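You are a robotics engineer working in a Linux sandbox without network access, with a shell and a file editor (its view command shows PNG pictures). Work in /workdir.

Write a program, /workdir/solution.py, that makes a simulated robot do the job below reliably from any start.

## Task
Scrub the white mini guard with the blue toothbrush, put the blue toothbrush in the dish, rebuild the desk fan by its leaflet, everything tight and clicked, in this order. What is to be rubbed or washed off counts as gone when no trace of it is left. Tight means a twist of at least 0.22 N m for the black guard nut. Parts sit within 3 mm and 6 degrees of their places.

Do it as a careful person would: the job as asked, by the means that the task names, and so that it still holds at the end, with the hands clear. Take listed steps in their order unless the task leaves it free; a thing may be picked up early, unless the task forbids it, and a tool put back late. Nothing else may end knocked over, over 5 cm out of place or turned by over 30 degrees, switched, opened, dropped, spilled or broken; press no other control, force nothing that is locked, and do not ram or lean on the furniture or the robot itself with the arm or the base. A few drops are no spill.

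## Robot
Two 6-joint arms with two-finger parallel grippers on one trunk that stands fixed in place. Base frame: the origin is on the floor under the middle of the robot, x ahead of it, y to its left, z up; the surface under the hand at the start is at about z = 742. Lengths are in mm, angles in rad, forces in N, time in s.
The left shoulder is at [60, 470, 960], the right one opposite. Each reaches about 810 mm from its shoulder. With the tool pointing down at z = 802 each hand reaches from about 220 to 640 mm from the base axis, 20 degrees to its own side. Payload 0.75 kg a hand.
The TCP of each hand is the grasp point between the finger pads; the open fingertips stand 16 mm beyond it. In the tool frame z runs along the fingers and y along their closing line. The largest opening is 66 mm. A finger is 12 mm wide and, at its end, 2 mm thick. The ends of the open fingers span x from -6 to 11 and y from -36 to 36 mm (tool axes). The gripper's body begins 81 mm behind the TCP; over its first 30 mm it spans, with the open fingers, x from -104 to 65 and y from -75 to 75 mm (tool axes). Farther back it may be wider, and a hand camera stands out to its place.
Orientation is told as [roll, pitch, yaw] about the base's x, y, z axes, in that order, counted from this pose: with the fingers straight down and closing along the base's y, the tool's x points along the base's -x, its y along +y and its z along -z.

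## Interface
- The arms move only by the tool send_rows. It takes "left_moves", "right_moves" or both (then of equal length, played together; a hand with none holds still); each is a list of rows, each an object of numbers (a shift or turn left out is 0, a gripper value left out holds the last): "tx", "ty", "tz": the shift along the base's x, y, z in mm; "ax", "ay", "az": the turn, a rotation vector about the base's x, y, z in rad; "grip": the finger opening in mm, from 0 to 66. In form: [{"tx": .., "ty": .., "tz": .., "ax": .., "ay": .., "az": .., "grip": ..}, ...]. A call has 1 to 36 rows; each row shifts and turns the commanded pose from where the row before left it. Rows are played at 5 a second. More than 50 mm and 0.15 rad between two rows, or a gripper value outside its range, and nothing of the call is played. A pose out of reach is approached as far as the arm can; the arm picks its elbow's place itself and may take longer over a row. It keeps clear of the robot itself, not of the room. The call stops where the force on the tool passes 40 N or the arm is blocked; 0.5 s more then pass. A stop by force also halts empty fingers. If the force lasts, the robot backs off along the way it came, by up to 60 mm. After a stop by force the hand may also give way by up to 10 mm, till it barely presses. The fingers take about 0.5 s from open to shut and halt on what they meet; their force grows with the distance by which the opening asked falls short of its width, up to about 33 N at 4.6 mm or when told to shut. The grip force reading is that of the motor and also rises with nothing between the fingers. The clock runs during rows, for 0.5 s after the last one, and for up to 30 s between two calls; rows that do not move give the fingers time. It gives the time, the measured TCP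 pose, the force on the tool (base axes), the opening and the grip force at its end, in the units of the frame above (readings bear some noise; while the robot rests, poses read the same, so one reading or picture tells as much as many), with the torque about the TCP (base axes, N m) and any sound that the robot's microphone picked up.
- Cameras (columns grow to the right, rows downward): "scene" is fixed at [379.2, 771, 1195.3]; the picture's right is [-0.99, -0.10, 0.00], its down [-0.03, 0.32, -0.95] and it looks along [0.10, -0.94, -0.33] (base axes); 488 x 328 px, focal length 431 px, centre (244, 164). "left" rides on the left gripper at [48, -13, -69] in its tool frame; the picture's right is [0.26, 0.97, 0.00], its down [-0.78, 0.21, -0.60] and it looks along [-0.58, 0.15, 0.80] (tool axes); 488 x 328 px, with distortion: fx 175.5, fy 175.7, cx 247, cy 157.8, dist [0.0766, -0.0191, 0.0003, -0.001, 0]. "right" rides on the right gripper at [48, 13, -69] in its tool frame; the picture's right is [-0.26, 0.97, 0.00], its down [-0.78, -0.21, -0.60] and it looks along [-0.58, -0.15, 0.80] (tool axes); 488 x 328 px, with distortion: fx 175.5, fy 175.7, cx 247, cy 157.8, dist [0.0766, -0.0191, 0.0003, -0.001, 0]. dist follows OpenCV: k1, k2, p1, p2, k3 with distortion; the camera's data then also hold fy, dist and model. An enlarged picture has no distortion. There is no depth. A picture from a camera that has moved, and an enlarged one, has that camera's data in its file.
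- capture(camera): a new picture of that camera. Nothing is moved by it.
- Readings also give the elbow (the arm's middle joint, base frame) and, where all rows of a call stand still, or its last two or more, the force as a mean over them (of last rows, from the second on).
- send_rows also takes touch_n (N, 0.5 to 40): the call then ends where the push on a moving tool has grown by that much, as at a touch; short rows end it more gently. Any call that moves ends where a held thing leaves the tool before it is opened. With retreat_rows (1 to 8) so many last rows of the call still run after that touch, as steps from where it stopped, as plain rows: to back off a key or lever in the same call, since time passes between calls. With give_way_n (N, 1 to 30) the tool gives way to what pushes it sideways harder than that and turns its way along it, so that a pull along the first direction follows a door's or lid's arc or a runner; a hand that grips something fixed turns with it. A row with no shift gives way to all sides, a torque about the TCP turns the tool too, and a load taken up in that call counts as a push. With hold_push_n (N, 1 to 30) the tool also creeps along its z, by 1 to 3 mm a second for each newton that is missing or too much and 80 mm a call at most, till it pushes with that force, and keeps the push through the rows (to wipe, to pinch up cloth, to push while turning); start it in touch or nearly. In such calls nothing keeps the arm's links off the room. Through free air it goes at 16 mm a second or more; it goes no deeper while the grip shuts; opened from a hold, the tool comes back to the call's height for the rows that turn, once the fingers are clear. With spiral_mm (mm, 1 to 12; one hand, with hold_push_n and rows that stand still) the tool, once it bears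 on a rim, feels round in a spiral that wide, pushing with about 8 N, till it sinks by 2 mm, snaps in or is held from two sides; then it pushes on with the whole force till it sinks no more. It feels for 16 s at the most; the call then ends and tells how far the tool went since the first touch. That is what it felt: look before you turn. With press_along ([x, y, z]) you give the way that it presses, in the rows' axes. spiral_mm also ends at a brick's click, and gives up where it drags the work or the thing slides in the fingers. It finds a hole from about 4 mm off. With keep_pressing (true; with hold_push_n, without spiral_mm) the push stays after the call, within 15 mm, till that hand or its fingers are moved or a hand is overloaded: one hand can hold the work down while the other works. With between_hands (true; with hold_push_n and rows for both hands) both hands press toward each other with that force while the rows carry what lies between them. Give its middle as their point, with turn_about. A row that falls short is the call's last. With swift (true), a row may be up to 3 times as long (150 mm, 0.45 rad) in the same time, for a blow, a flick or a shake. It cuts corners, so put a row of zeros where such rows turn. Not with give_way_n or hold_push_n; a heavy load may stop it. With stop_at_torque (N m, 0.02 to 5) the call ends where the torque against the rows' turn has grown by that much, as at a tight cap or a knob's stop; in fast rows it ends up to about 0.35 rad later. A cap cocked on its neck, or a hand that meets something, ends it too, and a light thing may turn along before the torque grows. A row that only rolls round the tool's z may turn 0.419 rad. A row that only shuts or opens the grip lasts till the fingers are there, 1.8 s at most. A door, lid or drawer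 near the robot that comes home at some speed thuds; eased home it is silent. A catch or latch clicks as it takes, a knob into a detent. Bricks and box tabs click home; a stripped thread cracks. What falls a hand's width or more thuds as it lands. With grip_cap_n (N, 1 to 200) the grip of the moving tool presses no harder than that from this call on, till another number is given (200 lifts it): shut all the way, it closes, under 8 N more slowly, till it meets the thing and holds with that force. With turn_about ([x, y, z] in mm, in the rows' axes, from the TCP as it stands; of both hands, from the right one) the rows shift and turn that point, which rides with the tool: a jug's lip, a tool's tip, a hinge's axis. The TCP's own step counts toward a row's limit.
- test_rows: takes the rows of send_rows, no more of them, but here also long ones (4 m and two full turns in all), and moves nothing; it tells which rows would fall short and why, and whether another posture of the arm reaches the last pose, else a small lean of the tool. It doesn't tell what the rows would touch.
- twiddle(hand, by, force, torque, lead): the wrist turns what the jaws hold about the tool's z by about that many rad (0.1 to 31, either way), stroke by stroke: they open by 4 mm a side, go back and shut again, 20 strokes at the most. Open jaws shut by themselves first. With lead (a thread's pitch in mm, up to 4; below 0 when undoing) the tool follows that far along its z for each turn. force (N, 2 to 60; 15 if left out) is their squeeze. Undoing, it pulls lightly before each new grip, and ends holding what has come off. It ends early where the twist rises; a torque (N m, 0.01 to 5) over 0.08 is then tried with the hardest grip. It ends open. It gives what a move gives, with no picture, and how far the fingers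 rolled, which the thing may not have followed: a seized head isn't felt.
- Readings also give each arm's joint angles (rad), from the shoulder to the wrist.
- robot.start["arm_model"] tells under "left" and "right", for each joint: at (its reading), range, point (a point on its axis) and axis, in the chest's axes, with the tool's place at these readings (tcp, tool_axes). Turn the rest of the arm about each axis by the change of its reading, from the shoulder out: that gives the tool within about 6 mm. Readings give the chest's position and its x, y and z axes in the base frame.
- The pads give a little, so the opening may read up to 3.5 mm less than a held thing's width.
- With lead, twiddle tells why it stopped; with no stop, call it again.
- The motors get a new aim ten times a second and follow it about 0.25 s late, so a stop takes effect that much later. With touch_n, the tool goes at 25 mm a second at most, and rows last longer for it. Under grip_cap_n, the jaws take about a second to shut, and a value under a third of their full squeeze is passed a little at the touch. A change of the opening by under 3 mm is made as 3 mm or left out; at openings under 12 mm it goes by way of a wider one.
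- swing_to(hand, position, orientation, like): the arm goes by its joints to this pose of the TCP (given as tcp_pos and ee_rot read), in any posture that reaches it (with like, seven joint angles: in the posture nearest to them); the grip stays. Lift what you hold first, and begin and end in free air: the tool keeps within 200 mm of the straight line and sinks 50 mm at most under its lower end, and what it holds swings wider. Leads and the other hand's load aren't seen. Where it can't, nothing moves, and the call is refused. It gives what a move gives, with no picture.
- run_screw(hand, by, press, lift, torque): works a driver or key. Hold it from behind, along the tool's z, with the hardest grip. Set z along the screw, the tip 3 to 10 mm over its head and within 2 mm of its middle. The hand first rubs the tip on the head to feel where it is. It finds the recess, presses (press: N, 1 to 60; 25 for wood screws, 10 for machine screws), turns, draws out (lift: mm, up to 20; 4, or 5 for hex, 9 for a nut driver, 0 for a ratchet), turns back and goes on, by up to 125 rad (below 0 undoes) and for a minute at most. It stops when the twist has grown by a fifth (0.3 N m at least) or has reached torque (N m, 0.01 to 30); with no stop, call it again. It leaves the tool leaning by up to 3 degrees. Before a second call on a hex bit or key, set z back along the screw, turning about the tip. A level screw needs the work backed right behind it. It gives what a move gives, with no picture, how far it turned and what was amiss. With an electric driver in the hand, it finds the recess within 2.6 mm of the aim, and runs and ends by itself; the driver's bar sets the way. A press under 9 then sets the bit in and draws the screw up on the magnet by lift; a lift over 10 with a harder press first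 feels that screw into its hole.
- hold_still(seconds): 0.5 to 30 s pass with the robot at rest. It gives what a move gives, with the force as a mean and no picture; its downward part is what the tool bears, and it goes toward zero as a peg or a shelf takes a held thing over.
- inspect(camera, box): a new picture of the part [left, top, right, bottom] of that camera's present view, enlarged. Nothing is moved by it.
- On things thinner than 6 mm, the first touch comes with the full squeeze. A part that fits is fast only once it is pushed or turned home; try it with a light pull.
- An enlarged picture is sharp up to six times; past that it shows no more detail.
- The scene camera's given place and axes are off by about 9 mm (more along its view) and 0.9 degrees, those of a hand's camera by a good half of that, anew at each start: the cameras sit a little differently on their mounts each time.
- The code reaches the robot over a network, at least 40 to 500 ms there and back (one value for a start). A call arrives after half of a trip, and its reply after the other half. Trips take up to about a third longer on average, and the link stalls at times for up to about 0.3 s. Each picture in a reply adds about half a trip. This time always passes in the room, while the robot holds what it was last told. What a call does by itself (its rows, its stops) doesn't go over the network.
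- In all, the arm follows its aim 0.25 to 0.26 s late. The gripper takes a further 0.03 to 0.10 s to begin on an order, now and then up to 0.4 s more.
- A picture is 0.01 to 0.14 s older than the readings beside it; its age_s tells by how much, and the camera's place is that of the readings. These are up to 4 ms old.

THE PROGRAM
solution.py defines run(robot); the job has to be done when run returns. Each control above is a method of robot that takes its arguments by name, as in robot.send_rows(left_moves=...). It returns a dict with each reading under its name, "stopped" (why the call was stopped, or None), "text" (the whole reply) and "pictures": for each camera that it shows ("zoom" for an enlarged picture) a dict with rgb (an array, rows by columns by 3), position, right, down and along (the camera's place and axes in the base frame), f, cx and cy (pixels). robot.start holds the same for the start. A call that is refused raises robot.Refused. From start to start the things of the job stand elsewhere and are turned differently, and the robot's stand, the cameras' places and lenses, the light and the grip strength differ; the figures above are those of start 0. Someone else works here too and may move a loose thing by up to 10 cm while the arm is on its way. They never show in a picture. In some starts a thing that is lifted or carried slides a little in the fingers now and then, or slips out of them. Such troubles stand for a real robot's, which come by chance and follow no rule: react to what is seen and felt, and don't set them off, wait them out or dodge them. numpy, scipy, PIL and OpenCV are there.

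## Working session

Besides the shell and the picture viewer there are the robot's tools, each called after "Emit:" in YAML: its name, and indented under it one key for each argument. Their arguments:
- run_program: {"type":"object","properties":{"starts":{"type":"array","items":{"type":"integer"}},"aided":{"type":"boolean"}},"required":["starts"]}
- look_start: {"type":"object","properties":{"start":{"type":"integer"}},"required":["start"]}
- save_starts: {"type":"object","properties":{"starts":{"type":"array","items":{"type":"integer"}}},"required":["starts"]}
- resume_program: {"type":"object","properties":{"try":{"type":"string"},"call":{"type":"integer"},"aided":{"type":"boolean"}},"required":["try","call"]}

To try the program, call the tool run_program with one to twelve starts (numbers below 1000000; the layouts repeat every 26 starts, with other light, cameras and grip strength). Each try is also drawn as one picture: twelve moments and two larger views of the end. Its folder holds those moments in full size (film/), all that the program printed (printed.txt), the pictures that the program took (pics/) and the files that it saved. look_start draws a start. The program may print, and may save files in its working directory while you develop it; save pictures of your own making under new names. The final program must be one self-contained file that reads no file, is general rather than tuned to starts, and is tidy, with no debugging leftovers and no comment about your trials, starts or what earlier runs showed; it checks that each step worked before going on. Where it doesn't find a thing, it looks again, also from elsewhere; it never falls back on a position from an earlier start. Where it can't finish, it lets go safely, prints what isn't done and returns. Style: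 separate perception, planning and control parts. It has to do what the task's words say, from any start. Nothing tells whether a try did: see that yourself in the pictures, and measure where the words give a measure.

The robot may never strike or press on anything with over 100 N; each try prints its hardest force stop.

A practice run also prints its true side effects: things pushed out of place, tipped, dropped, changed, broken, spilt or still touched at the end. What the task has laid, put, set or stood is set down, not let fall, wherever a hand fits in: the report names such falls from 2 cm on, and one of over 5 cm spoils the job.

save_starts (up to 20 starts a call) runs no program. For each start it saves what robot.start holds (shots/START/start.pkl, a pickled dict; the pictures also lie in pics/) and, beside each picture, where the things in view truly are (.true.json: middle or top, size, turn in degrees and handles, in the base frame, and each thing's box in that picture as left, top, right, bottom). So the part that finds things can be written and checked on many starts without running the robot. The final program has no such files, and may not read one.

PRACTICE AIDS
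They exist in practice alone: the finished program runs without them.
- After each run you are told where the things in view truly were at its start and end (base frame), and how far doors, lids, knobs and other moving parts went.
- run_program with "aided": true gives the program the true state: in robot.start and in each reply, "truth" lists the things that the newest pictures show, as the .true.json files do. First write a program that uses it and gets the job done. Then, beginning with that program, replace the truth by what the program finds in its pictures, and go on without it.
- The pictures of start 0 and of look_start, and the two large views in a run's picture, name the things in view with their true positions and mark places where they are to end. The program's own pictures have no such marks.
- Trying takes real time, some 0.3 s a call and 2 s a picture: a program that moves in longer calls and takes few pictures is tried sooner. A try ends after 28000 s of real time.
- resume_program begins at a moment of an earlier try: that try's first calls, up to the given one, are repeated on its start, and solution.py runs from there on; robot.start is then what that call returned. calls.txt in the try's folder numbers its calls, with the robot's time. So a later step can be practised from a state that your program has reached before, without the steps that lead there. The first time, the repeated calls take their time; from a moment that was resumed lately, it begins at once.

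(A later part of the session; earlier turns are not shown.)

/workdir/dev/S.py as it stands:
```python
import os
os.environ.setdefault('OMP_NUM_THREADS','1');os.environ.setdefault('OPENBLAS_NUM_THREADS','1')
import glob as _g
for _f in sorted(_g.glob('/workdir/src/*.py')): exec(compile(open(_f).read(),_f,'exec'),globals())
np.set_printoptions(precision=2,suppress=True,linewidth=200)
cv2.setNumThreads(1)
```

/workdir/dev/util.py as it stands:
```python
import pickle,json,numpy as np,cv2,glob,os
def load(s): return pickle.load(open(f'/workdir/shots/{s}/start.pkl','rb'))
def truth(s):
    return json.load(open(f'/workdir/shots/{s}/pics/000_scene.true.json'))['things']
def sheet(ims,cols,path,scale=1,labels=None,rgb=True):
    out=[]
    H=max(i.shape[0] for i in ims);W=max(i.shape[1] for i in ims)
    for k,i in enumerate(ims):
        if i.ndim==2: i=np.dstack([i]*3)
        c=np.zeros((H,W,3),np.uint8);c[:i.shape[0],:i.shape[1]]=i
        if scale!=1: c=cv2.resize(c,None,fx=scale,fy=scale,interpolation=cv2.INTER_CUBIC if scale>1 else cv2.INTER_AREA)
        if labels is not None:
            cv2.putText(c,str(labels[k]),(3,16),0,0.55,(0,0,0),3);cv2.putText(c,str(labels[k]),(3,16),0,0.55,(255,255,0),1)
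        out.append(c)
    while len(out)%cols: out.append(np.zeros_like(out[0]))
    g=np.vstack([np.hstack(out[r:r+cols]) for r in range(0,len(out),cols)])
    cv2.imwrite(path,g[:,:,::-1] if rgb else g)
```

```bash
cd /workdir && cat src/70_hands.py
```

```text
# ======================================================================
# Control: looking at things and handling them
# ======================================================================

class Lost(Trouble):
    """A thing is not where it was last seen."""

    def __init__(self, thing):
        super().__init__(f"the {thing.part.name} is not where it was")
        thing.lost, thing.mounted = True, False


class Askew(Trouble):
    """A held thing can't be made out where the fingers should have it."""


# The left camera's place, the point that it looks at and the hand's yaw; the right arm mirrors them.
SURVEY = [((300, 200, 1090), (430, 0), 1.1), ((450, 330, 1060), (480, 100), 0.8), ((240, 300, 1050), (560, 150), 0.5),
          ((330, 230, 1150), (620, -40), 0.2), ((470, 220, 1080), (620, 200), 0.0), ((250, 220, 1040), (400, -60), -0.2),
          ((330, 400, 1080), (500, 80), -0.5), ((260, 330, 1140), (560, -20), -0.8), ((500, 330, 1060), (560, 0), -1.1),
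          ((380, 260, 1050), (400, 200), -1.4), ((300, 420, 1100), (560, 200), -1.6), ((520, 300, 1120), (420, -20), -1.9),
          ((400, 330, 1060), (330, 40), -2.3), ((460, 280, 1100), (520, 120), -2.7)]
BRUSH_PARKING = pose(tool_rotation(0.5), [300, -270, 990])


def survey_pose(kin, eye, target, yaw):
    mirror = np.array([1, -kin.sign, 1])
    R = tool_rotation(-yaw * kin.sign)
    looks, wanted = R @ unit([-0.3, -0.1 * kin.sign, 0.96]), unit(mirror * (np.r_[target, 750] - eye))
    R = rot(unit(np.cross(looks, wanted)) * math.acos(looks @ wanted)) @ R
    return pose(R, mirror * eye - R @ kin.nominal_mount[:3, 3])


class Hands:
    """What both arms can do with the things on the bench."""

    def __init__(self, robot):
        self.link = Link(robot)
        self.arms = {side: Arm(self.link, side) for side in SIDES}
        self.bench = Bench()
        self.planner = Planner(self.bench, {side: arm.kin for side, arm in self.arms.items()})
        self.survey_shifts = itertools.cycle((0, 40, 80))

    def other(self, arm):
        return next(a for a in self.arms.values() if a is not arm)

    def obstacles(self, arm):
        """The solids that an arm has to keep clear of, the other hand among them."""
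        other = self.other(arm)
        hand = [solid(z - 20, z + 20, x, y, r=20) for x, y, z in apply(other.pose, hand_points(round(other.opening))[::2])]
        return np.vstack([self.bench.solids(arm.load, other.load), hand])

    def travel(self, arm, goal):
        legs = route(arm.kin, arm.pose, goal, arm.points, self.obstacles(arm), self.bench.floor(goal[:3, 3]))
        for leg in legs:
            arm.follow(leg, 24 if arm.load else 34)
            if arm.adrift or leg is legs[-1]:
                arm.come_to_rest()

    def park(self, arm):
        goal = BRUSH_PARKING if arm.load is self.bench.brush and arm.side == "right" else arm.parking
        if norm(difference(arm.pose, goal)[:3]) > 40:
            self.travel(arm, goal)

    def use(self, side):
        """An arm, once the other one is out of its way."""
        self.park(self.other(self.arms[side]))
        return self.arms[side]

    def holder(self, thing):
        return next((arm for arm in self.arms.values() if arm.load is thing), None)

    # ---- looking

    def survey(self):
        """Wide and narrow views of the whole bench from every empty hand, from other places than last time."""
        arms, wide, narrow = [arm for arm in self.arms.values() if arm.load is None], [], []
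        shift = next(self.survey_shifts)
        for arm in arms:
            if arm.opening < 60:
                arm.set_fingers(66)
        for eye, target, yaw in SURVEY:
            ways = {arm: arm.kin.joints(survey_pose(arm.kin, np.add(eye, [0, shift, 0]), target, yaw)) - arm.joints for arm in arms}
            shares = eased(3 + int(max(np.abs(way * [13, 13, 11, 7, 9, 8]).max() for way in ways.values())))
            self.link.play({arm: arm.aims(arm.joints + np.outer(shares, way)) for arm, way in ways.items()}, rest=2)
            wide += [arm.picture() for arm in arms]
            narrow += [arm.enlarged(Arm.STEADY_BOX) for arm in arms]
        for arm in arms:
            self.park(arm)
        return wide, narrow

    def get_bearings(self):
        """Calibrates the arms and finds the things."""
        for arm in self.arms.values():
            arm.anchor()
        wide, narrow = self.survey()
        if calibrate(narrow, [arm.kin for arm in self.arms.values()]) > 1.5:
            raise Trouble("the pictures of the hands' cameras do not agree")
        for view in wide:
            view.place()
        if missing := self.bench.take_stock(wide, narrow):
            raise Trouble("not found: " + ", ".join(thing.part.name for thing in missing))
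        self.bench.furnish()

    def face(self, arm, target, distance, turn=0.0, lean=0.0, aim=0.13):
        self.travel(arm, vantage(arm.kin, target, distance, arm.points, self.obstacles(arm), turn, lean, aim))

    @staticmethod
    def glance(arm, thing):
        return arm.close_up(thing.middle, thing.part.radius + 16)

    @staticmethod
    def match(thing, views, freedom, reach=10.0):
        """Corrects a thing's pose by these views of it; returns how far it was off."""
        fit = fit_edges(thing.part.edges, thing.pose, views, freedom, reach)
        if thing.part.rating(fit) < GOOD_FIT:
            raise Lost(thing)
        off, thing.pose = norm(difference(fit.pose, thing.pose)[:3]), fit.pose
        return off

    def two_views(self, arm, thing):
        views = []
        for turn in (-0.8, 0.8):
            self.face(arm, thing.middle, 150 + 0.8 * thing.part.radius, turn, 0.35, 0.2)
            views.append(self.glance(arm, thing))
        return views

    def measure(self, arm, thing, freedom):
        """Corrects a thing's pose by close views from two sides."""
        self.match(thing, self.two_views(arm, thing), freedom)

    def watcher(self, point):
        """The arm that is best placed to look at a point, with its fingers out of the way."""
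        arm = self.use(min(self.arms.values(), key=lambda a: norm(point - a.kin.shoulder)).side)
        if arm.load is None and arm.opening < 60:
            arm.set_fingers(66)
        return arm

    def examine(self, thing, guess):
        """Sees from close by how a thing lies that may have tipped or turned over; tells whether it is there."""
        part, seen = thing.part, dataclasses.replace(thing, pose=guess)
        fit = part.fit_tumbled(guess, self.two_views(self.watcher(seen.middle), seen))
        say('   examined',part.name,'%.2f'%part.rating(fit),fit.pose[:3,3],'yaw %.2f roll %.2f tilt %.2f'%(yaw_of(fit.pose),roll_of(fit.pose),tilt_of(fit.pose))) #DEV
        if part.rating(fit) > part.sure_fit:
            thing.pose, thing.lost = self.bench.levelled(part, fit.pose), False
        return not thing.lost

    def look_round(self, centre):
        """Wide and narrow views of the area round a place, and that area."""
        arm, wide, narrow = self.watcher(centre), [], []
        for turn, lean in ((-1.4, 0.1), (-0.6, 0.2), (0.0, -0.1), (0.6, 0.2), (1.4, 0.1)):
            self.face(arm, centre, 360, turn, lean, 0.33)
            wide.append(arm.picture())
            narrow.append(arm.enlarged(Arm.STEADY_BOX))
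        return wide, narrow, centre[:2] + [[-140], [140]]

    def look_all_over(self):
        for arm in self.arms.values():
            self.park(arm)
        return *self.survey(), self.bench.motor.pose[:2, 3] + MAT + [[-60], [60]]

    def search(self, thing):
        """Looks for a lost thing round where it was last seen, then all over the bench."""
        for look in (functools.partial(self.look_round, self.bench.standing(thing.middle)[:3, 3]), self.look_all_over):
            found = self.bench.find_again(thing, *look())
            if found is not None and self.examine(thing, found):
                return
        raise Trouble(f"the {thing.part.name} can't be found")

    def check_grasp(self, arm):
        """Sees how the held thing sits in the fingers by now.

        A hand hides the brush from its own camera, so it shows it to the other one.
        """
        thing, watcher = arm.load, arm
        if thing is self.bench.brush:
            self.park(arm)
            watcher = self.other(arm)
            self.face(watcher, (arm.pose @ inverse(arm.grasp))[:3, 3] + 15 * UP, 380, 0.0, 0.9)
        thing.pose = arm.pose @ inverse(arm.grasp)
        views = [self.glance(watcher, thing)]
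        if watcher is not arm:
            views.append(arm.close_up(apply(thing.pose, BRUSH_HEAD), 30))
        fit = fit_held(thing.part.edges, thing.pose, views, arm.pose)
        if fit.share < GOOD_FIT:
            raise Askew(f"the {thing.part.name} does not sit in the fingers as it should")
        thing.pose, arm.grasp = fit.pose, inverse(fit.pose) @ arm.pose

    # ---- handling

    def take(self, arm, thing, grasp, freedom):
        """Closes in on a thing from just before it, and grips it."""
        arm.reach(backed(thing.pose @ grasp.tool, 16), 12, 1.5)
        self.match(thing, [self.glance(arm, thing)], freedom, 6)
        arm.reach(thing.pose @ grasp.tool, 6, 0.7)
        arm.set_fingers(0)
        missed = apply(inverse(thing.pose @ grasp.tool), arm.pose[:3, 3])
        if arm.opening < 0.5 or abs(arm.opening - thing.part.width) > 3.5:
            arm.set_fingers(thing.part.opening)
            arm.line(backed(arm.pose, 40))
            raise Lost(thing)
        arm.load, arm.grasp = thing, grasp.tool @ pose(p=missed * [1, 0, 1])

    @staticmethod
    def release(arm, place=None):
        """Lets go of a thing that rests at a known place, or else just where the hand has it."""
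        thing = arm.load
        thing.pose = arm.pose @ inverse(arm.grasp) if place is None else place
        arm.relax()
        arm.set_fingers(thing.part.opening)
        arm.load = None
        arm.line(backed(arm.pose, 40))

    def pick(self, thing, leg):
        arm, thing.pose = self.use(leg.side), leg.start
        turn = 0.04 if thing.part.period else 0.001
        arm.set_fingers(thing.part.opening)
        standoffs, solids = [backed(thing.pose @ leg.grasp.tool, way) for way in (55, 42, 30)], self.bench.solids(thing)
        self.travel(arm, min(standoffs, key=lambda T: round(crowding(apply(T, arm.points), solids))))
        self.match(thing, [self.glance(arm, thing)], leeway(5, 0.5, 0.005, turn), 13)
        self.take(arm, thing, leg.grasp, leeway(2, 0.3, 0.003, turn / 4))
        thing.came_from = thing.pose
        arm.line(raised(arm.pose, 3), 3)
        return arm

    def set_down(self, arm, place):
        """Sets the held thing down; if its hold can't be made out, it has to be looked for afterward."""
        thing = arm.load
        if thing is not self.bench.brush:
            self.travel(arm, raised(place @ arm.grasp, 22))
        try:
            self.check_grasp(arm)
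        except Askew:
            thing.lost = True
        if strain(arm.kin, place @ arm.grasp) == math.inf:
            place = self.planner.resting_place(thing, arm.side, arm.grasp)
        self.travel(self.use(arm.side), raised(place @ arm.grasp, 22))
        arm.reach(raised(place @ arm.grasp, 6), 8, 1.5)
        arm.line(raised(place @ arm.grasp, -1.5), 3)
        self.release(arm, place)

    def put_back(self, thing):
        """Sets a thing down, if a hand holds it."""
        if arm := self.holder(thing):
            self.set_down(self.use(arm.side), self.planner.resting_place(thing, arm.side, arm.grasp))

    def touch(self, side, place):
        """Lays the tips of the shut fingers on something from above; returns the arm."""
        arm = self.use(side)
        arm.set_fingers(0)
        self.travel(arm, raised(place, 15))
        arm.reach(raised(place, 4), 6)
        arm.line(raised(place, -2), 3)
        return arm

    def turn_in_place(self, arm, turn):
        """Turns a thing that has just been picked up, low over the mat, and goes on holding it down there."""
        thing = arm.load
        start, end = thing.pose, thing.pose @ turn
        arm.follow([arm.pose] + [raised(T, 9) @ arm.grasp for T in [start] + between(start, end, 10, 0.06)], 18)
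        self.check_grasp(arm)
        arm.reach(raised(end @ arm.grasp, 4), 6, 2)
        arm.line(raised(end @ arm.grasp, -2), 3)
        thing.pose = thing.came_from = end

    def fit_on(self, arm, seat, gates):
        """Threads the held part onto its seat, lining it up at each of the heights where something enters it."""
        top = gates[0] + 3
        self.travel(arm, raised(seat @ arm.grasp, top + 10))
        for offset in [np.zeros(3), np.zeros(3), *(1.6 * spokes(5))]:
            arm.settle(raised(seat @ arm.grasp, top + 10), 2)
            self.check_grasp(arm)
            if self.descend(arm, shifted(seat, offset) @ arm.grasp, gates):
                self.check_grasp(arm)
                if arm.load.pose[2, 3] - seat[2, 3] < 4:
                    return
            arm.line(raised(seat @ arm.grasp, top + 10), 6)
        raise Trouble(f"the {arm.load.part.name} does not go onto its seat")

    @staticmethod
    def descend(arm, goal, gates):
        """Lowers the hand to the goal past each gate, feeling round where it is held up; tells whether it got there."""
        for gate in gates:
            below = raised(goal, gate - 9)
            arm.reach(raised(goal, gate + 3), 6)
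            arm.line(below, 3)
            for radius in (1.5, 2.5, None):
                if arm.pose[2, 3] - below[2, 3] < 5:
                    break
                if radius is None:
                    return False
                say('   feel',difference(arm.pose,goal)[:3],arm.reading('ft_force')) #DEV
                arm.circle(raised(below, -1), radius)
        arm.line(raised(goal, -2.5), 4)
        return True

    def recover(self):
        """After trouble: notes what has left the fingers and where a hand was stopped, and lifts the hands clear."""
        for arm in self.arms.values():
            if arm.adrift:
                self.planner.mishaps.append(arm.pose)
            arm.come_to_rest()
            if arm.load is not None:
                arm.load.pose, arm.load.lost = arm.pose @ inverse(arm.grasp), False
                if arm.has_lost_load:
                    arm.load.lost, arm.load.mounted, arm.load = True, False, None
            if arm.pose[2, 3] < 940:
                arm.line(raised(arm.pose, 15) if arm.load else backed(arm.pose, 40), 8)
```

```bash
cd /workdir && cat src/80_job.py
```

```text
# ======================================================================
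# Control: the job
# ======================================================================

SHAFT_TIP, BOSS_TOP, STUD_TOP = 49.0, 19.5, 9.0
NUT_LOOSE, NUT_TIGHT, IMPELLER_LOOSE, CAP_LOOSE = 10.0, 2.7, 21.0, 42.5
NUT_PITCH, NUT_STROKE, FINAL_TWIST = 1.5, 5.6, 0.37
IN_DISH = raised(BRUSH.lying, 3)


class Job:
    """The steps of the task. Each one starts from how things stand, so that it can be tried again."""

    TRIES = 8

    def __init__(self, robot):
        self.hands = Hands(robot)
        self.bench, self.planner, self.link = self.hands.bench, self.hands.planner, self.hands.link
        self.left, self.right = self.hands.arms.values()
        self.gauged = {}
        self.dusty_level = None

    def steps(self):
        return [("find the things", self.hands.get_bearings),
                ("scrub the white guard", self.scrub),
                ("put the toothbrush in the dish", self.stow_brush),
                ("clear the small parts from round the motor", self.clear_motor),
                ("mount the white guard", self.mount_white_guard),
                ("tighten the guard nut", self.mount_nut),
                ("click the impeller on", self.mount_impeller),
                ("mount the teal guard", self.mount_teal_guard),
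                ("click the far rim cap on", functools.partial(self.mount_cap, 1)),
                ("click the near rim cap on", functools.partial(self.mount_cap, -1))]

    def run(self):
        to_do = self.steps()
        while to_do and self.persist(*to_do[0]):
            to_do.pop(0)
        self.persist("clear the hands", self.clear_hands)
        print("Not done: " + "; ".join(name for name, _ in to_do) if to_do else "The job is done.")

    def persist(self, name, step):
        for attempt in range(self.TRIES):
            try:
                if attempt:
                    self.hands.recover()
                step()
                return True
            except Trouble as trouble:
                print(f"Trying to {name}: {trouble}.")
        return False

    def clear_hands(self):
        for arm in (self.left, self.right):
            if arm.load is self.bench.brush:
                self.stow_brush()
            elif arm.load is not None:
                self.hands.put_back(arm.load)
        for arm in (self.left, self.right):
            self.hands.park(arm)

    def locate(self, thing):
        if thing.lost:
            self.hands.search(thing)

    def fetch(self, thing, seat):
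        """Gets a thing into a hand that can bring it to its seat; returns that hand and the pose to leave it in."""
        self.hands.put_back(thing)
        self.locate(thing)
        for _ in range(4):
            leg, final = self.planner.next_leg(thing, seat)
            arm = self.hands.pick(thing, leg)
            if final:
                return arm, leg.end
            self.hands.set_down(arm, leg.end)
        raise Trouble(f"the {thing.part.name} gets no nearer to its place")

    # ---- the brush

    @property
    def brush_bed(self):
        return self.bench.dish.pose @ IN_DISH

    def fetch_brush(self):
        """Gets the brush into the right hand by its head. If it has been dropped, it is first laid on its bristles."""
        brush = self.bench.brush
        self.hands.put_back(brush)
        for _ in range(6):
            self.locate(brush)
            here, on_rest = (least(self.planner.holds(BRUSH, T, self.bench.solids(brush), sides=BRUSH.hands))
                             for T in (brush.pose, self.bench.brush_rest))
            if abs(roll_of(brush.pose)) < 0.35 and here < on_rest + 25:
                self.fetch(brush, self.brush_bed)
                return
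            leg = self.planner.rescuing_leg()
            self.hands.set_down(self.hands.pick(brush, leg), leg.end)
            brush.lost = True
        raise Trouble("the toothbrush does not come to lie on its bristles")

    def scrub(self):
        """The left hand holds the guard and turns it, since the brush would drag it along."""
        guard = self.bench.white
        self.hands.put_back(guard)
        self.locate(guard)
        if leg := self.planner.scrubbing_leg():
            self.hands.set_down(self.hands.pick(guard, leg), leg.end)
        force, dusty_before = 4.5, math.inf
        for _ in range(16):
            if not (spots := self.look_for_dust()):
                return
            if len(spots) >= dusty_before:
                force = min(force + 1.5, 9.0)
                self.hands.put_back(self.bench.brush)
            leg, strokes = self.prepare_brush(spots)
            dusty_before = len(spots) if strokes else math.inf
            self.hands.turn_in_place(self.hands.pick(guard, leg), inverse(leg.start) @ leg.end)
            for stroke in strokes:
                self.rub([guard.pose @ inverse(leg.end) @ T for T in stroke.ends], force)
            self.hands.release(self.hands.use("left"), guard.pose)
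        raise Trouble("the dust does not come off")

    def look_for_dust(self):
        guard, arm = self.bench.white, self.hands.use("left")
        levels = np.full(DUST_BINS, math.nan)
        for turn in (0.0, 0.9, -0.9):
            self.hands.face(arm, guard.pose[:3, 3], 250, turn, 0.0, 0.17)
            self.hands.match(guard, [self.hands.glance(arm, guard)], leeway(5, 0.5, 0.02, 0.08), 16)
            levels = np.where(np.isnan(levels), dustiness(arm.close_up(guard.pose[:3, 3], 82), guard.pose), levels)
            if np.isnan(levels).sum() <= 2:
                self.dusty_level = self.dusty_level or np.nanmedian(levels)
                return dust_spots(np.nan_to_num(levels), 0.55 * self.dusty_level)
        raise Trouble("part of the white guard can't be seen")

    def prepare_brush(self, spots):
        """Sees to it that the right hand holds the brush well by its head; returns the hold and the strokes to make.

        Rubbing shifts the brush in the fingers. Once that hinders the strokes, it is set down and taken anew.
        """
        brush, arm = self.bench.brush, self.right
        fresh = min(BRUSH.grasps, key=lambda grasp: grasp.cost).tool
        for _ in range(4):
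            if just_taken := arm.load is not brush:
                self.fetch_brush()
            self.hands.check_grasp(arm)
            slid = apply(arm.grasp, [2.5, 0, 16]) - BRUSH_HEAD
            say('   grasp',slid,'%.2f'%math.asin(-arm.grasp[0,2]),'spots',np.degrees(spots).round()) #DEV
            if abs(slid[0]) < 7 and -6.5 < slid[2] < 5 and abs(arm.grasp[0, 2]) < 0.28:
                leg, strokes = self.planner.scrubbing_hold(arm.grasp, spots)
                if strokes or just_taken or not self.planner.scrubbing_hold(fresh, spots)[1]:
                    return leg, strokes
            self.hands.put_back(brush)
        raise Trouble("the toothbrush keeps sliding in the fingers")

    def rub(self, ends, force, count=14):
        """Brushes to and fro between two poses of the brush."""
        arm = self.right
        near, far = (T @ arm.grasp for T in ends)
        self.hands.travel(arm, raised(near, 25))
        arm.reach(raised(near, 8), 8, 2)
        arm.line(near, 4)
        joints = [arm.kin.joints(T) for T in between(near, far, 9, 1) + between(far, near, 9, 1)]
        arm.send(arm.aims(np.tile(joints, (count, 1)) + force * arm.yielding()))
        say('   rub',difference(arm.pose,near)[:3],arm.reading('ft_force'),'tilt %.2f'%tilt_of(ends[0]),difference(self.left.pose,self.bench.white.pose@self.left.grasp)[:3]) #DEV
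        arm.line(raised(near, 25), 8)

    def stow_brush(self):
        brush, dish, arm = self.bench.brush, self.bench.dish, self.hands.use("right")
        if arm.load is not brush:
            self.locate(brush)
            if self.brush_in_dish():
                return
            self.fetch_brush()
        self.locate(dish)
        self.hands.face(arm, dish.middle, 260)
        self.hands.match(dish, [self.hands.glance(arm, dish)], leeway(4, 0.5, 0.003, 0.03))
        self.hands.set_down(arm, min(alike(DISH, dish.pose, 2), key=lambda T: strain(arm.kin, T @ IN_DISH @ arm.grasp)) @ IN_DISH)
        self.hands.measure(arm, brush, leeway(4, 3, 0.05, 0.04))
        if not self.brush_in_dish():
            raise Trouble("the toothbrush does not lie in the dish")

    def brush_in_dish(self):
        ends = apply(inverse(self.bench.dish.pose) @ self.bench.brush.pose, [(-93, 0, 23), (93, 0, 14)])
        return (np.abs(ends) < [110, 24, 22]).all()

    # ---- the fan

    def gauge(self, base):
        """Has each hand measure a part that others are to be mounted on."""
        for side in SIDES:
            self.hands.measure(self.hands.use(side), base, leeway(3, 2, 0.005, 0.03))
            self.gauged[side, base] = base.pose

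    def seat(self, base, height, along=0.0):
        """The pose on the motor's top, or on the white guard, that is so high and so far toward the motor's neck."""
        way = math.copysign(1, base.pose[:3, 0] @ self.bench.motor.pose[:3, 0])
        return base.pose @ pose(p=[way * along, 0, height + (MOTOR_TOP if base.part is MOTOR else 0)])

    def mount(self, thing, base, seat, gates):
        """Fetches a part and lowers it onto its seat; returns the arm, which still holds it."""
        arm, end = self.fetch(thing, seat)
        self.hands.fit_on(arm, self.gauged[arm.side, base] @ inverse(base.pose) @ end, gates)
        thing.mounted = True
        return arm

    def confirm(self, arm, thing, seat, height=2.5):
        """Checks that a part sits on its seat, as an arm sees them."""
        thing.mounted = False
        self.hands.measure(arm, thing, leeway(3, 3, 0.03, 0.03))
        off = inverse(seat) @ thing.pose
        turn = abs(wrap(yaw_of(off), thing.part.period)) if thing.part.period else 0
        if norm(off[:2, 3]) > 3 or abs(off[2, 3]) > height or max(tilt_of(off), turn) > 0.09:
            raise Trouble(f"the {thing.part.name} does not sit in its place")
        thing.mounted = True

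    def clear_motor(self):
        bench = self.bench
        cover = np.vstack([placed(WHITE_GUARD.solids, self.seat(bench.motor, 0)),
                           placed(TEAL_GUARD.solids, self.seat(bench.motor, TAB_TOP))])
        seats = [self.seat(bench.motor, NUT_LOOSE)] + [self.seat(bench.motor, CAP_LOOSE, s * PIN_REACH) for s in BOTH]
        for thing, seat in zip([bench.nut, *bench.caps], seats):
            self.hands.put_back(thing)
            self.locate(thing)
            if leg := self.planner.clearing_leg(thing, seat, cover):
                self.hands.set_down(self.hands.pick(thing, leg), leg.end)
        self.locate(bench.motor)
        self.gauge(bench.motor)

    def mount_white_guard(self):
        guard, motor = self.bench.white, self.bench.motor
        seat = self.seat(motor, 0)
        if not guard.mounted:
            self.hands.release(self.mount(guard, motor, seat, [BOSS_TOP, STUD_TOP]))
        self.confirm(self.hands.use("right"), guard, seat)

    def mount_nut(self):
        nut, motor = self.bench.nut, self.bench.motor
        if not nut.mounted:
            self.hands.release(self.mount(nut, motor, self.seat(motor, NUT_LOOSE), [BOSS_TOP - NUT_LOOSE]))
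        arm = self.hands.use("right")
        self.confirm(arm, nut, self.seat(motor, (NUT_LOOSE + NUT_TIGHT) / 2), 6.5)
        self.run_nut_down(arm)
        self.tighten_nut(arm)
        nut.pose = self.seat(motor, NUT_TIGHT)
        self.confirm(arm, nut, nut.pose)
        self.gauge(self.bench.white)

    def over_nut(self, arm, roll):
        """The upright tool pose that grips the nut's top, above the studs, at this roll of the wrist."""
        tips = self.seat(self.bench.motor, STUD_TOP + 3)[:3, 3]
        tips[2] = max(tips[2], self.bench.nut.pose[2, 3] + 6)
        return pose(tool_rotation(bearing(tips - arm.kin.shoulder) - roll), tips + 16 * UP)

    def approach_nut(self, arm, roll):
        arm.set_fingers(66)
        self.hands.travel(arm, raised(self.over_nut(arm, roll), 45))
        arm.reach(raised(self.over_nut(arm, roll), 16), 10, 1.5)
        arm.line(self.over_nut(arm, roll), 6)

    def grip_nut(self, arm, roll, force):
        goal = self.over_nut(arm, roll)
        for _ in range(3):
            arm.settle(goal, 0.8)
            arm.come_to_rest()
            if norm(difference(arm.pose, goal)[:3]) < 2.5:
                break
        arm.set_fingers(0, force)
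        if abs(arm.opening - NUT.width) > 3:
            arm.set_fingers(66)
            raise Trouble("the fingers have missed the nut")

    def run_nut_down(self, arm):
        """Spins the nut in a light grip until it bears; the open fingers go back outside the studs."""
        nut = self.bench.nut
        self.approach_nut(arm, -NUT_STROKE / 2)
        for _ in range(12):
            self.grip_nut(arm, -NUT_STROKE / 2, 12)
            stopped = arm.roll(NUT_STROKE, 0.41, stop_at_torque=0.15)
            if stopped:
                arm.relax()
            arm.set_fingers(66)
            if stopped or arm.roll(-NUT_STROKE, 0.41):
                arm.line(raised(arm.pose, 30))
                return
            nut.pose = raised(nut.pose, -NUT_PITCH * NUT_STROKE / (2 * math.pi))
        raise Trouble("the nut turns without getting tight")

    def tighten_nut(self, arm):
        self.approach_nut(arm, -1.0)
        self.grip_nut(arm, -1.0, 200)
        twist = 0.0
        for count in range(45):
            stopped = arm.roll(0.025 if count < 3 or twist > 0.12 else 0.07, 0.04)
            twist = arm.reading("moment")[2]
            if stopped or twist > FINAL_TWIST:
                break
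        above_studs = arm.pose[2, 3] - 16 > self.seat(self.bench.motor, STUD_TOP - 1)[2, 3]
        arm.relax()
        arm.set_fingers(66)
        arm.line(raised(arm.pose, 45))
        if twist < 0.8 * FINAL_TWIST or not above_studs:
            raise Trouble("the nut is not tight yet")

    def click_home(self, thing):
        """Presses a mounted part down until it snaps: in the grip first, then with the fingertips."""
        def snapped():
            return "snap" in "".join(self.link.sounds).rpartition("pop")[2]

        if arm := self.hands.holder(thing):
            arm.press(19, snapped)
            self.hands.release(arm)
        else:
            self.hands.measure(self.hands.watcher(thing.middle), thing, leeway(2, 1, 0.005, 0.001))
        if not snapped() and (touch := self.planner.pressing_touch(thing)):
            arm = self.hands.touch(*touch)
            arm.press(34, snapped)
            arm.line(raised(arm.pose, 25))
        if not snapped():
            raise Trouble(f"the {thing.part.name} has not clicked")

    def mount_impeller(self):
        impeller, motor = self.bench.impeller, self.bench.motor
        if not impeller.mounted:
            self.link.sounds.clear()
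            self.mount(impeller, motor, self.seat(motor, IMPELLER_LOOSE), [SHAFT_TIP - IMPELLER_LOOSE])
        self.click_home(impeller)

    def mount_teal_guard(self):
        guard, white = self.bench.teal, self.bench.white
        seat = self.seat(white, TAB_TOP)
        if not guard.mounted:
            self.hands.release(self.mount(guard, white, seat, [16]))
        self.confirm(self.hands.use("right"), guard, seat)

    def mount_cap(self, end):
        cap, white = self.bench.caps[end < 0], self.bench.white
        if not cap.mounted:
            self.link.sounds.clear()
            self.mount(cap, white, self.seat(white, CAP_LOOSE, end * PIN_REACH), [11.5])
        self.click_home(cap)


def run(robot):
    Job(robot).run()
```

```bash
cd /workdir && ls runs/060_start141 runs/060_start141/film && cat /tmp/dry.txt | tail -30; grep -n "teal" runs/060_start141/trace.txt | tail -12 | cut -c1-220
```

```text
runs/060_start141:
calls.txt
data.pkl
film
film.png
fits
pics
printed.txt
solution.py
trace.txt

runs/060_start141/film:
00_0s.png
01_39s.png
02_68s.png
03_122s.png
04_183s.png
05_256s.png
06_316s.png
07_436s.png
08_602s.png
09_781s.png
10_867s.png
11_1004s.png
121:523 728 ===== mount the teal guard cpu 57
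122:523 728 pick teal front guard right cost 1 lean 0.45 [ 623.4 -160.1  744.6] -> [ 392.9 -145.8  876.9]
123:528 733   fit teal pick 0.90/0.9 at [ 623.  -160.8  745. ] d -0.3 -0.6 0.4 /1 -3 -1
124:530 735   fit teal take 0.86/0.8 at [ 623.  -161.   744.9] d 0.0 -0.2 -0.0 /-1 -1 -1
129:536 744 !! Trying to mount the teal guard: the right hand was stopped: TEST DROP: the held thing left the tool.
132:566 781    examined teal front guard 0.89 [ 628.6 -192.7  744.5] yaw 1.57 roll -0.00 tilt 0.00
133:566 781 pick teal front guard right cost 1 lean 0.45 [ 628.6 -192.7  744.5] -> [ 392.9 -145.8  876.9]
134:570 786   fit teal pick 0.90/0.9 at [ 628.3 -193.   744.6] d -0.3 -0.3 0.1 /3 -5 -1
135:573 789   fit teal take 0.87/0.8 at [ 628.  -193.4  744.7] d -0.3 -0.3 0.1 /-2 -1 -2
139:582 802   held teal 0.69 at [ 392.6 -146.3  900.1] d -0.1 1.4 -7.1 /-9 2 -45
142:590 810   held teal 0.70 at [ 393.1 -146.3  877.7] d -0.4 -0.1 -0.0 /-2 7 9
144:599 824   fit teal measure 0.79/0.5 at [ 393.1 -145.9  877.1] d -0.0 0.4 -0.5 /-4 -0 -2
```

View /workdir/runs/060_start141/film.png

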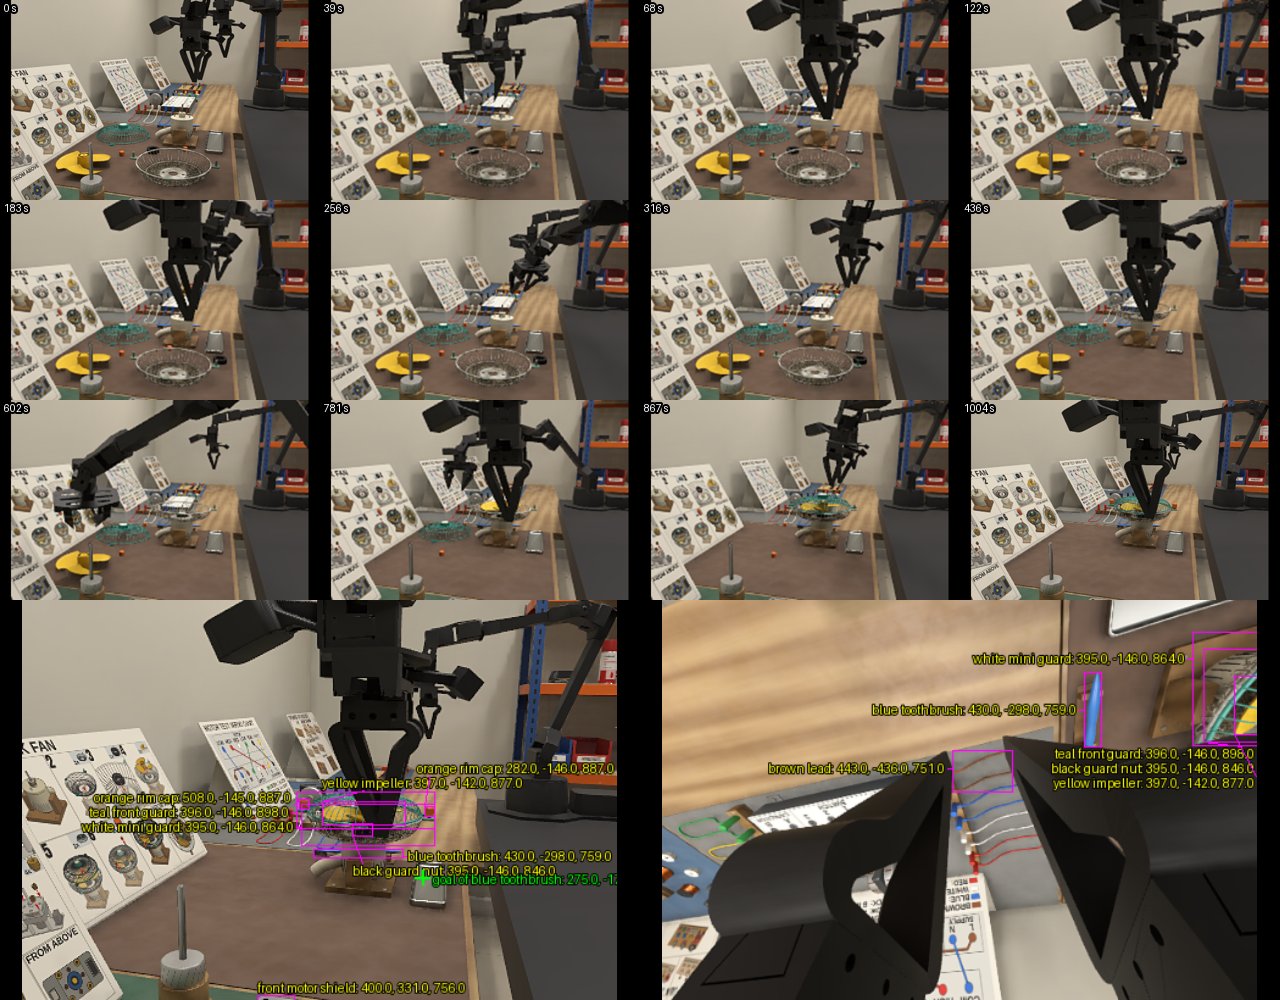

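```bash
cd /workdir && python3 - <<'E'
import json,glob
for n in (11,37):
  for f in glob.glob(f'shots/{n}/pics/*scene.true.json'):
    d=json.load(open(f))
    for t in (d if isinstance(d,list) else d.get('things',d)):
        if isinstance(t,dict) and any(k in t.get('name','') for k in ('motor','fan','teal','white')): print(n,{k:v for k,v in t.items() if k in('name','middle','turn','top')})
E
cat dev/spy.py | head -120
```

```text
11 {'name': 'white mini guard'}
11 {'name': 'teal front guard'}
11 {'name': 'front motor shield'}
11 {'name': 'white thermal fuse'}
37 {'name': 'white mini guard'}
37 {'name': 'teal front guard'}
37 {'name': 'front motor shield'}
37 {'name': 'white thermal fuse'}
"""dev-only tracing: trace.txt, fit overlays (fits/), views.pkl (jpeg), checkpoints (ck.pkl)"""
import pickle,time,os,sys,glob,json,numpy as np,cv2,math,traceback
np.set_printoptions(precision=1,suppress=True,linewidth=200)
def install(G,resume=None,stop=None,exp=None,troubles=4,drops=None,skip=(),tries=None):
    cv2.setNumThreads(1)
    S=dict(n=0,t=0,job=None,fit=0,depth=0);f=open('trace.txt','w',buffering=1);os.makedirs('fits',exist_ok=True);data=open('data.pkl','wb')
    def say(*a): print('%d %.0f'%(S['n'],S['t']),*a,file=f)
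    def dump(*a): pickle.dump(a,data);data.flush()
    def pr(*a):
        say('!!',*a);S['tr']=S.get('tr',0)+1
        if S['tr']>=troubles and not exp: raise SystemExit
    G['print']=pr;G['say']=say
    six=lambda d:' '.join('%.1f'%x for x in d[:3])+' /'+' '.join('%.0f'%(x*1e3) for x in d[3:])
    call0=G['Link'].call
    def call(self,name,**k):
        cut=False
        if drops and name=='send_rows' and S.get('fuse') is not None:
            for h,a in S['job'].hands.arms.items():
                rows=k.get(h+'_moves')
                if rows and a.load and any(x.name=='travel' for x in traceback.extract_stack()):
                    i=S['fuse'];S['fuse']-=len(rows)
                    if i<len(rows):
                        rows=[dict(x) for x in (rows+[{},{}])[:i+3]]+[{'grip':0.},{},{}];rows[i]['grip']=min(66.,a.opening+22);k[h+'_moves']=rows;cut=True;S['fuse']=None
        r=call0(self,name,**k)
        if cut: r['stopped']='TEST DROP: the held thing left the tool'
        S['n']+=1;S['t']=r.get('time',S['t'])
        if r.get('stopped') or r.get('heard'): say('**',name,r.get('stopped'),r.get('heard'))
        if name=='send_rows' and S['job']: dump('rows',S['n'],k,{x:y for x,y in r.items() if x not in('text','pictures','truth')},{h:a.command for h,a in S['job'].hands.arms.items()})
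        return r
    def state(job):
        b=job.bench;ix=lambda t:None if t is None else b.things.index(t)
        return dict(rest=b.brush_rest,things=[{k:v for k,v in t.__dict__.items() if k!='part'} for t in b.things],plane=b.plane,fixtures=b.fixtures,dusty=job.dusty_level,
             gauged={(s,ix(t)):v for (s,t),v in job.gauged.items()},arms={h:(a.kin.joint_error,a.kin.mount_error,a.command,a.lead,ix(a.load),a.grasp) for h,a in job.hands.arms.items()})
    G['Link'].call=call
    v0=G['View'].__init__
    def vinit(self,p,kin,op):
        v0(self,p,kin,op);self.n=S['n'];dump('view',S['n'],dict(p,rgb=cv2.imencode('.png',self.rgb)[1]),kin.sign,op)
    G['View'].__init__=vinit
    fit0=G['fit_edges'];parts=[p for p in G.values() if isinstance(p,G['Part'])]
    def fit(E,T,V,fr,reach=8.):
        r=fit0(E,T,V,fr,reach);nm=next((p.name for p in parts if p.edges is E),'?');who=sys._getframe(2).f_code.co_name
        dump('fit',S['n'],nm,T,[v.n for v in V],fr,reach,r.pose,r.share,who)
        if sys._getframe(1).f_code.co_name not in('fit_loosely','fit_held') and who!='fit_tumbled': say('  fit',nm.split()[0],who,'%.2f/%.1f'%r[1:],'at',r.pose[:3,3],'d',six(G['difference'](r.pose,T)))
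        return r
    G['fit_edges']=fit
    def wrap(owner,name,before=None,after=None):
        g=G[name] if owner is None else getattr(G[owner],name);static=owner and isinstance(G[owner].__dict__[name],staticmethod)
        def w(*a,**k):
            if before: before(*a,**k)
            n=S['n'];r=g(*a,**k);S['used']=S['n']-n
            if after: after(r,*a,**k)
            return r
        if owner is None: G[name]=w
        else: setattr(G[owner],name,staticmethod(w) if static else w)
    def cal(r,V,K): say('cal %.2f'%r,*[np.r_[k.joint_error*1e3,k.mount_error[:3]] for k in K]);dump('cal',[(k.sign,k.joint_error,k.mount_error) for k in K])
    wrap(None,'calibrate',after=cal)
    wrap(None,'fit_held',after=lambda r,E,T,*a:say('  held',next(p.name for p in parts if p.edges is E).split()[0],'%.2f'%r.share,'at',r.pose[:3,3],'d',six(G['difference'](r.pose,T))))
    wrap(None,'dustiness',after=lambda r,*a:say('  dust',''.join('?' if x!=x else '%x'%min(15,round(x*100)) for x in r)))
    wrap('Hands','pick',lambda s,t,l:say('pick',t.part.name,l.side,'cost %.0f lean %.2f'%(l.cost,math.acos(-(l.start@l.grasp.tool)[2,2])),l.start[:3,3],'->',l.end[:3,3]))
    def fuse(s,t,l):
        S['fuse']=None;rng=S.setdefault('rng',np.random.default_rng(int(os.getcwd().split('start')[-1])));done=S.setdefault('dropped',[])
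        if drops and t not in done:
            done.append(t)
            if rng.random()<drops.get(t.part.name.split()[0],0): S['fuse']=int(rng.integers(3,19))
    wrap('Hands','pick',fuse)
    wrap('Hands','take',after=lambda r,s,a,*x:say('  took',a.opening))
    for n in('set_down','touch','turn_in_place','search','recover','fit_on'): wrap('Hands',n,lambda *a,n=n,**k:say(n))
    wrap('Hands','descend',after=lambda r,a,g,*x:say('  descend',r,six(G['difference'](a.pose,g)),a.reading('ft_force')))
    wrap('Arm','settle',after=lambda r,a,T,tol=.6,tries=8:tol<1 and say('  settle',S['used'],six(G['difference'](a.pose,T))))
    wrap('Arm','relax',lambda a:say('  relax',sys._getframe(2).f_code.co_name,a.pose[:3,3],a.reading('ft_force'),a.reading('moment')[2]))
    def ck(job,name,step):
        say('=====',name,'cpu %.0f'%time.process_time());dump('ck',S['n'],S['t'],name,state(job))
        if stop and stop in name: raise SystemExit
    wrap('Job','persist',ck)
    def run(robot):
        if resume:
            D=records(resume[0]);c=[d for d in D if d[0]=='ck' and resume[1] in d[3]][0];st=c[4];S['n']=c[1]
            robot.start['pictures']=[d for d in D if d[0]=='start'][0][1]
        dump('start',robot.start['pictures'])
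        job=S['job']=G['Job'](robot)
        if resume:
            b=job.bench;b.plane,b.fixtures,job.dusty_level=st['plane'],st['fixtures'],st['dusty']
            for t,d in zip(b.things,st['things']): t.__dict__.update(d)
            b.brush_rest=st.get('rest',b.brush.pose)
            job.gauged={(s,b.things[i]):v for (s,i),v in st['gauged'].items()}
            for h,a in job.hands.arms.items():
                a.kin.joint_error,a.kin.mount_error,a.command,a.lead,i,a.grasp=st['arms'][h];a.load=None if i is None else b.things[i]
            cal(0,0,[a.kin for a in job.hands.arms.values()]);steps=job.steps();i=[n for n,_ in steps].index(c[3]);job.steps=lambda:steps[i:];job.left.pause();[a.anchor() for a in job.hands.arms.values()]
        if skip: st0=[x for x in job.steps() if not any(w in x[0] for w in skip)];job.steps=lambda:st0
        if tries: job.TRIES=tries
        try:
            if exp: exec(compile(open('/workdir/dev/'+exp).read(),exp,'exec'),dict(G,job=job,S=S,D=D if resume else None,six=six))
            else: job.run()
        except SystemExit: pass
        except Exception: say('CRASH',traceback.format_exc(-3));print('CRASH')
    G['run']=run
def records(run):
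    f=open(glob.glob(f'/workdir/runs/{run}*/data.pkl')[0] if not os.path.exists(f'/workdir/runs/{run}') else f'/workdir/runs/{run}/data.pkl','rb');D=[]
    while True:
        try: D.append(pickle.load(f))
        except Exception: return D
```

```bash
cd /workdir && cat dev/rec.py; ls runs/060_start141/pics | tail -12; python3 - <<'E'
import glob,cv2,numpy as np
fs=sorted(glob.glob('/workdir/runs/060_start141/pics/*.png'))
print(len(fs))
ims=[cv2.resize(cv2.imread(f),(400,300)) for f in fs[-34:]]
sel=[ims[i] for i in (-1,-2,-5,-6,-7,-8)]
cv2.imwrite('/workdir/v/a.png',np.vstack([np.hstack(sel[:3]),np.hstack(sel[3:])]))
E
```

```text
"""load a dev run: R=Run('027_start14'); R.views {n:View}; R.fits; R.rows; R.show(ns)"""
from S import *
from util import *
from logs import draw,top,side,ortho,groups,tri
import spy,sys
PARTS={p.name:p for p in list(globals().values()) if isinstance(p,Part)}
class Run:
    def __init__(s,run):
        s.D=D=spy.records(run);s.K=K={1:Kinematics('right'),-1:Kinematics('left')}
        for d in D:
            if d[0]=='cal':
                for g,a,b in d[1]: K[g].joint_error,K[g].mount_error=a,b
        s.raw={d[1]:d for d in D if d[0]=='view'};s.fits=[d for d in D if d[0]=='fit'];s.rows={d[1]:d for d in D if d[0]=='rows'};s.cks=[d for d in D if d[0]=='ck']
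    def view(s,n):
        d=s.raw[n];v=View(dict(d[2],rgb=cv2.imdecode(d[2]['rgb'],1)),s.K[d[3]],d[4]);v.n=n;return v
    def views(s,a=0,b=1e9): return [s.view(n) for n in s.raw if a<=n<=b]
    def tool(s,n,h):
        r=s.rows[n][3];k=s.K[1 if h=='right' else -1]
        return k.forward(k.joints(pose(Rotation.from_euler('xyz',r[h+'_ee_rot']).as_matrix()@TOOL_DOWN,r[h+'_tcp_pos']))+k.joint_error)
    def cmd(s,n,h):
        k=s.K[1 if h=='right' else -1];T=s.rows[n][4][h]
        for r in s.rows[n][2].get(h+'_moves',[]): T=nudged(T,np.array([r.get(x,0) for x in('tx','ty','tz','ax','ay','az')],float))
        return k.forward(k.joints(T)+k.joint_error)
    def bench(s,word):
        st=[d for d in s.cks if word in d[3]][0][4];b=Bench();b.plane,b.fixtures=st['plane'],st['fixtures']
        for t,d in zip(b.things,st['things']): t.__dict__.update(d)
        return b
    def show(s,ns,cols=4,w=360,path='/workdir/v/a.png'):
        ims=[];L=[]
        for n in ns:
            F=[f for f in s.fits if f[1]==n and len(f[4])<6]
            f=max(F,key=lambda f:f[8]) if F else None
            for m in (f[4] if f else [n]):
                v=s.view(m);k=w/max(v.rgb.shape[1],v.rgb.shape[0]*1.25)
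                ims.append(draw(v,PARTS[f[2]].edges,f[7],k) if f and f[2] in PARTS else cv2.resize(v.rgb,None,fx=k,fy=k,interpolation=cv2.INTER_AREA));L.append(f'{m}'+(' %.2f'%f[8] if f else ''))
        sheet(ims,min(cols,len(ims)),path,labels=L)
if __name__=='__main__':
    Run(sys.argv[1]).show([int(a) for a in sys.argv[2:]],w=int(os.environ.get('W',360)),cols=int(os.environ.get('C',4)))
747_zoom.json
747_zoom.png
757_zoom.json
757_zoom.png
773_zoom.json
773_zoom.png
775_zoom.json
775_zoom.png
785_zoom.json
785_zoom.png
793_zoom.json
793_zoom.png
188
```

View /workdir/v/a.png

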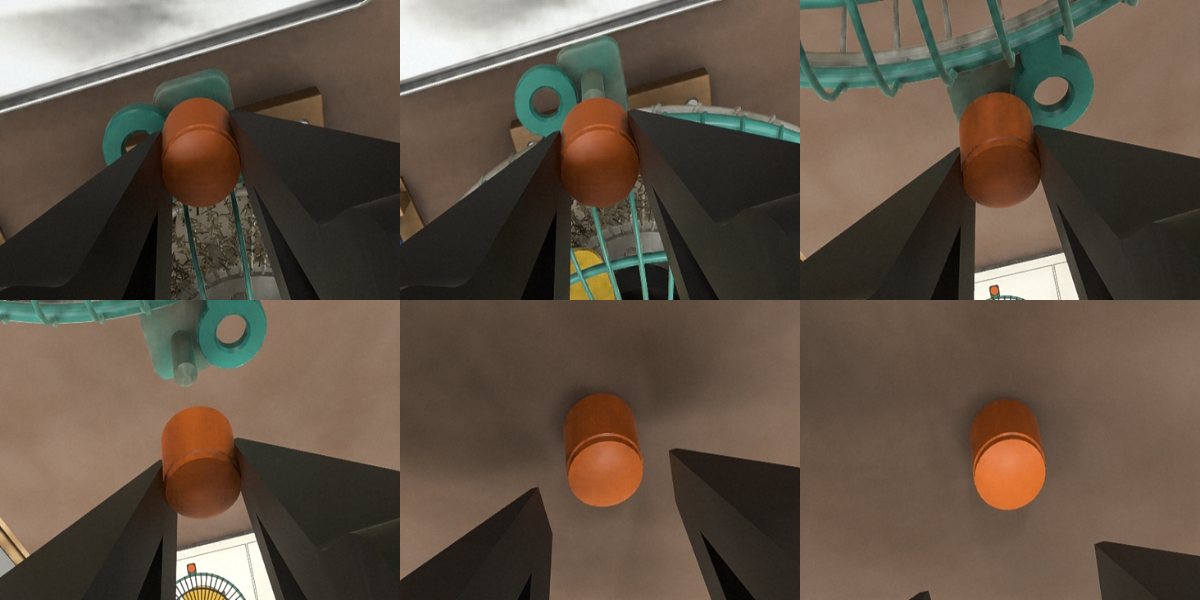

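```bash
cd /workdir && cd dev && W=600 C=2 python3 rec.py 060_start141 582 590 599
```

```text
(no output)
```

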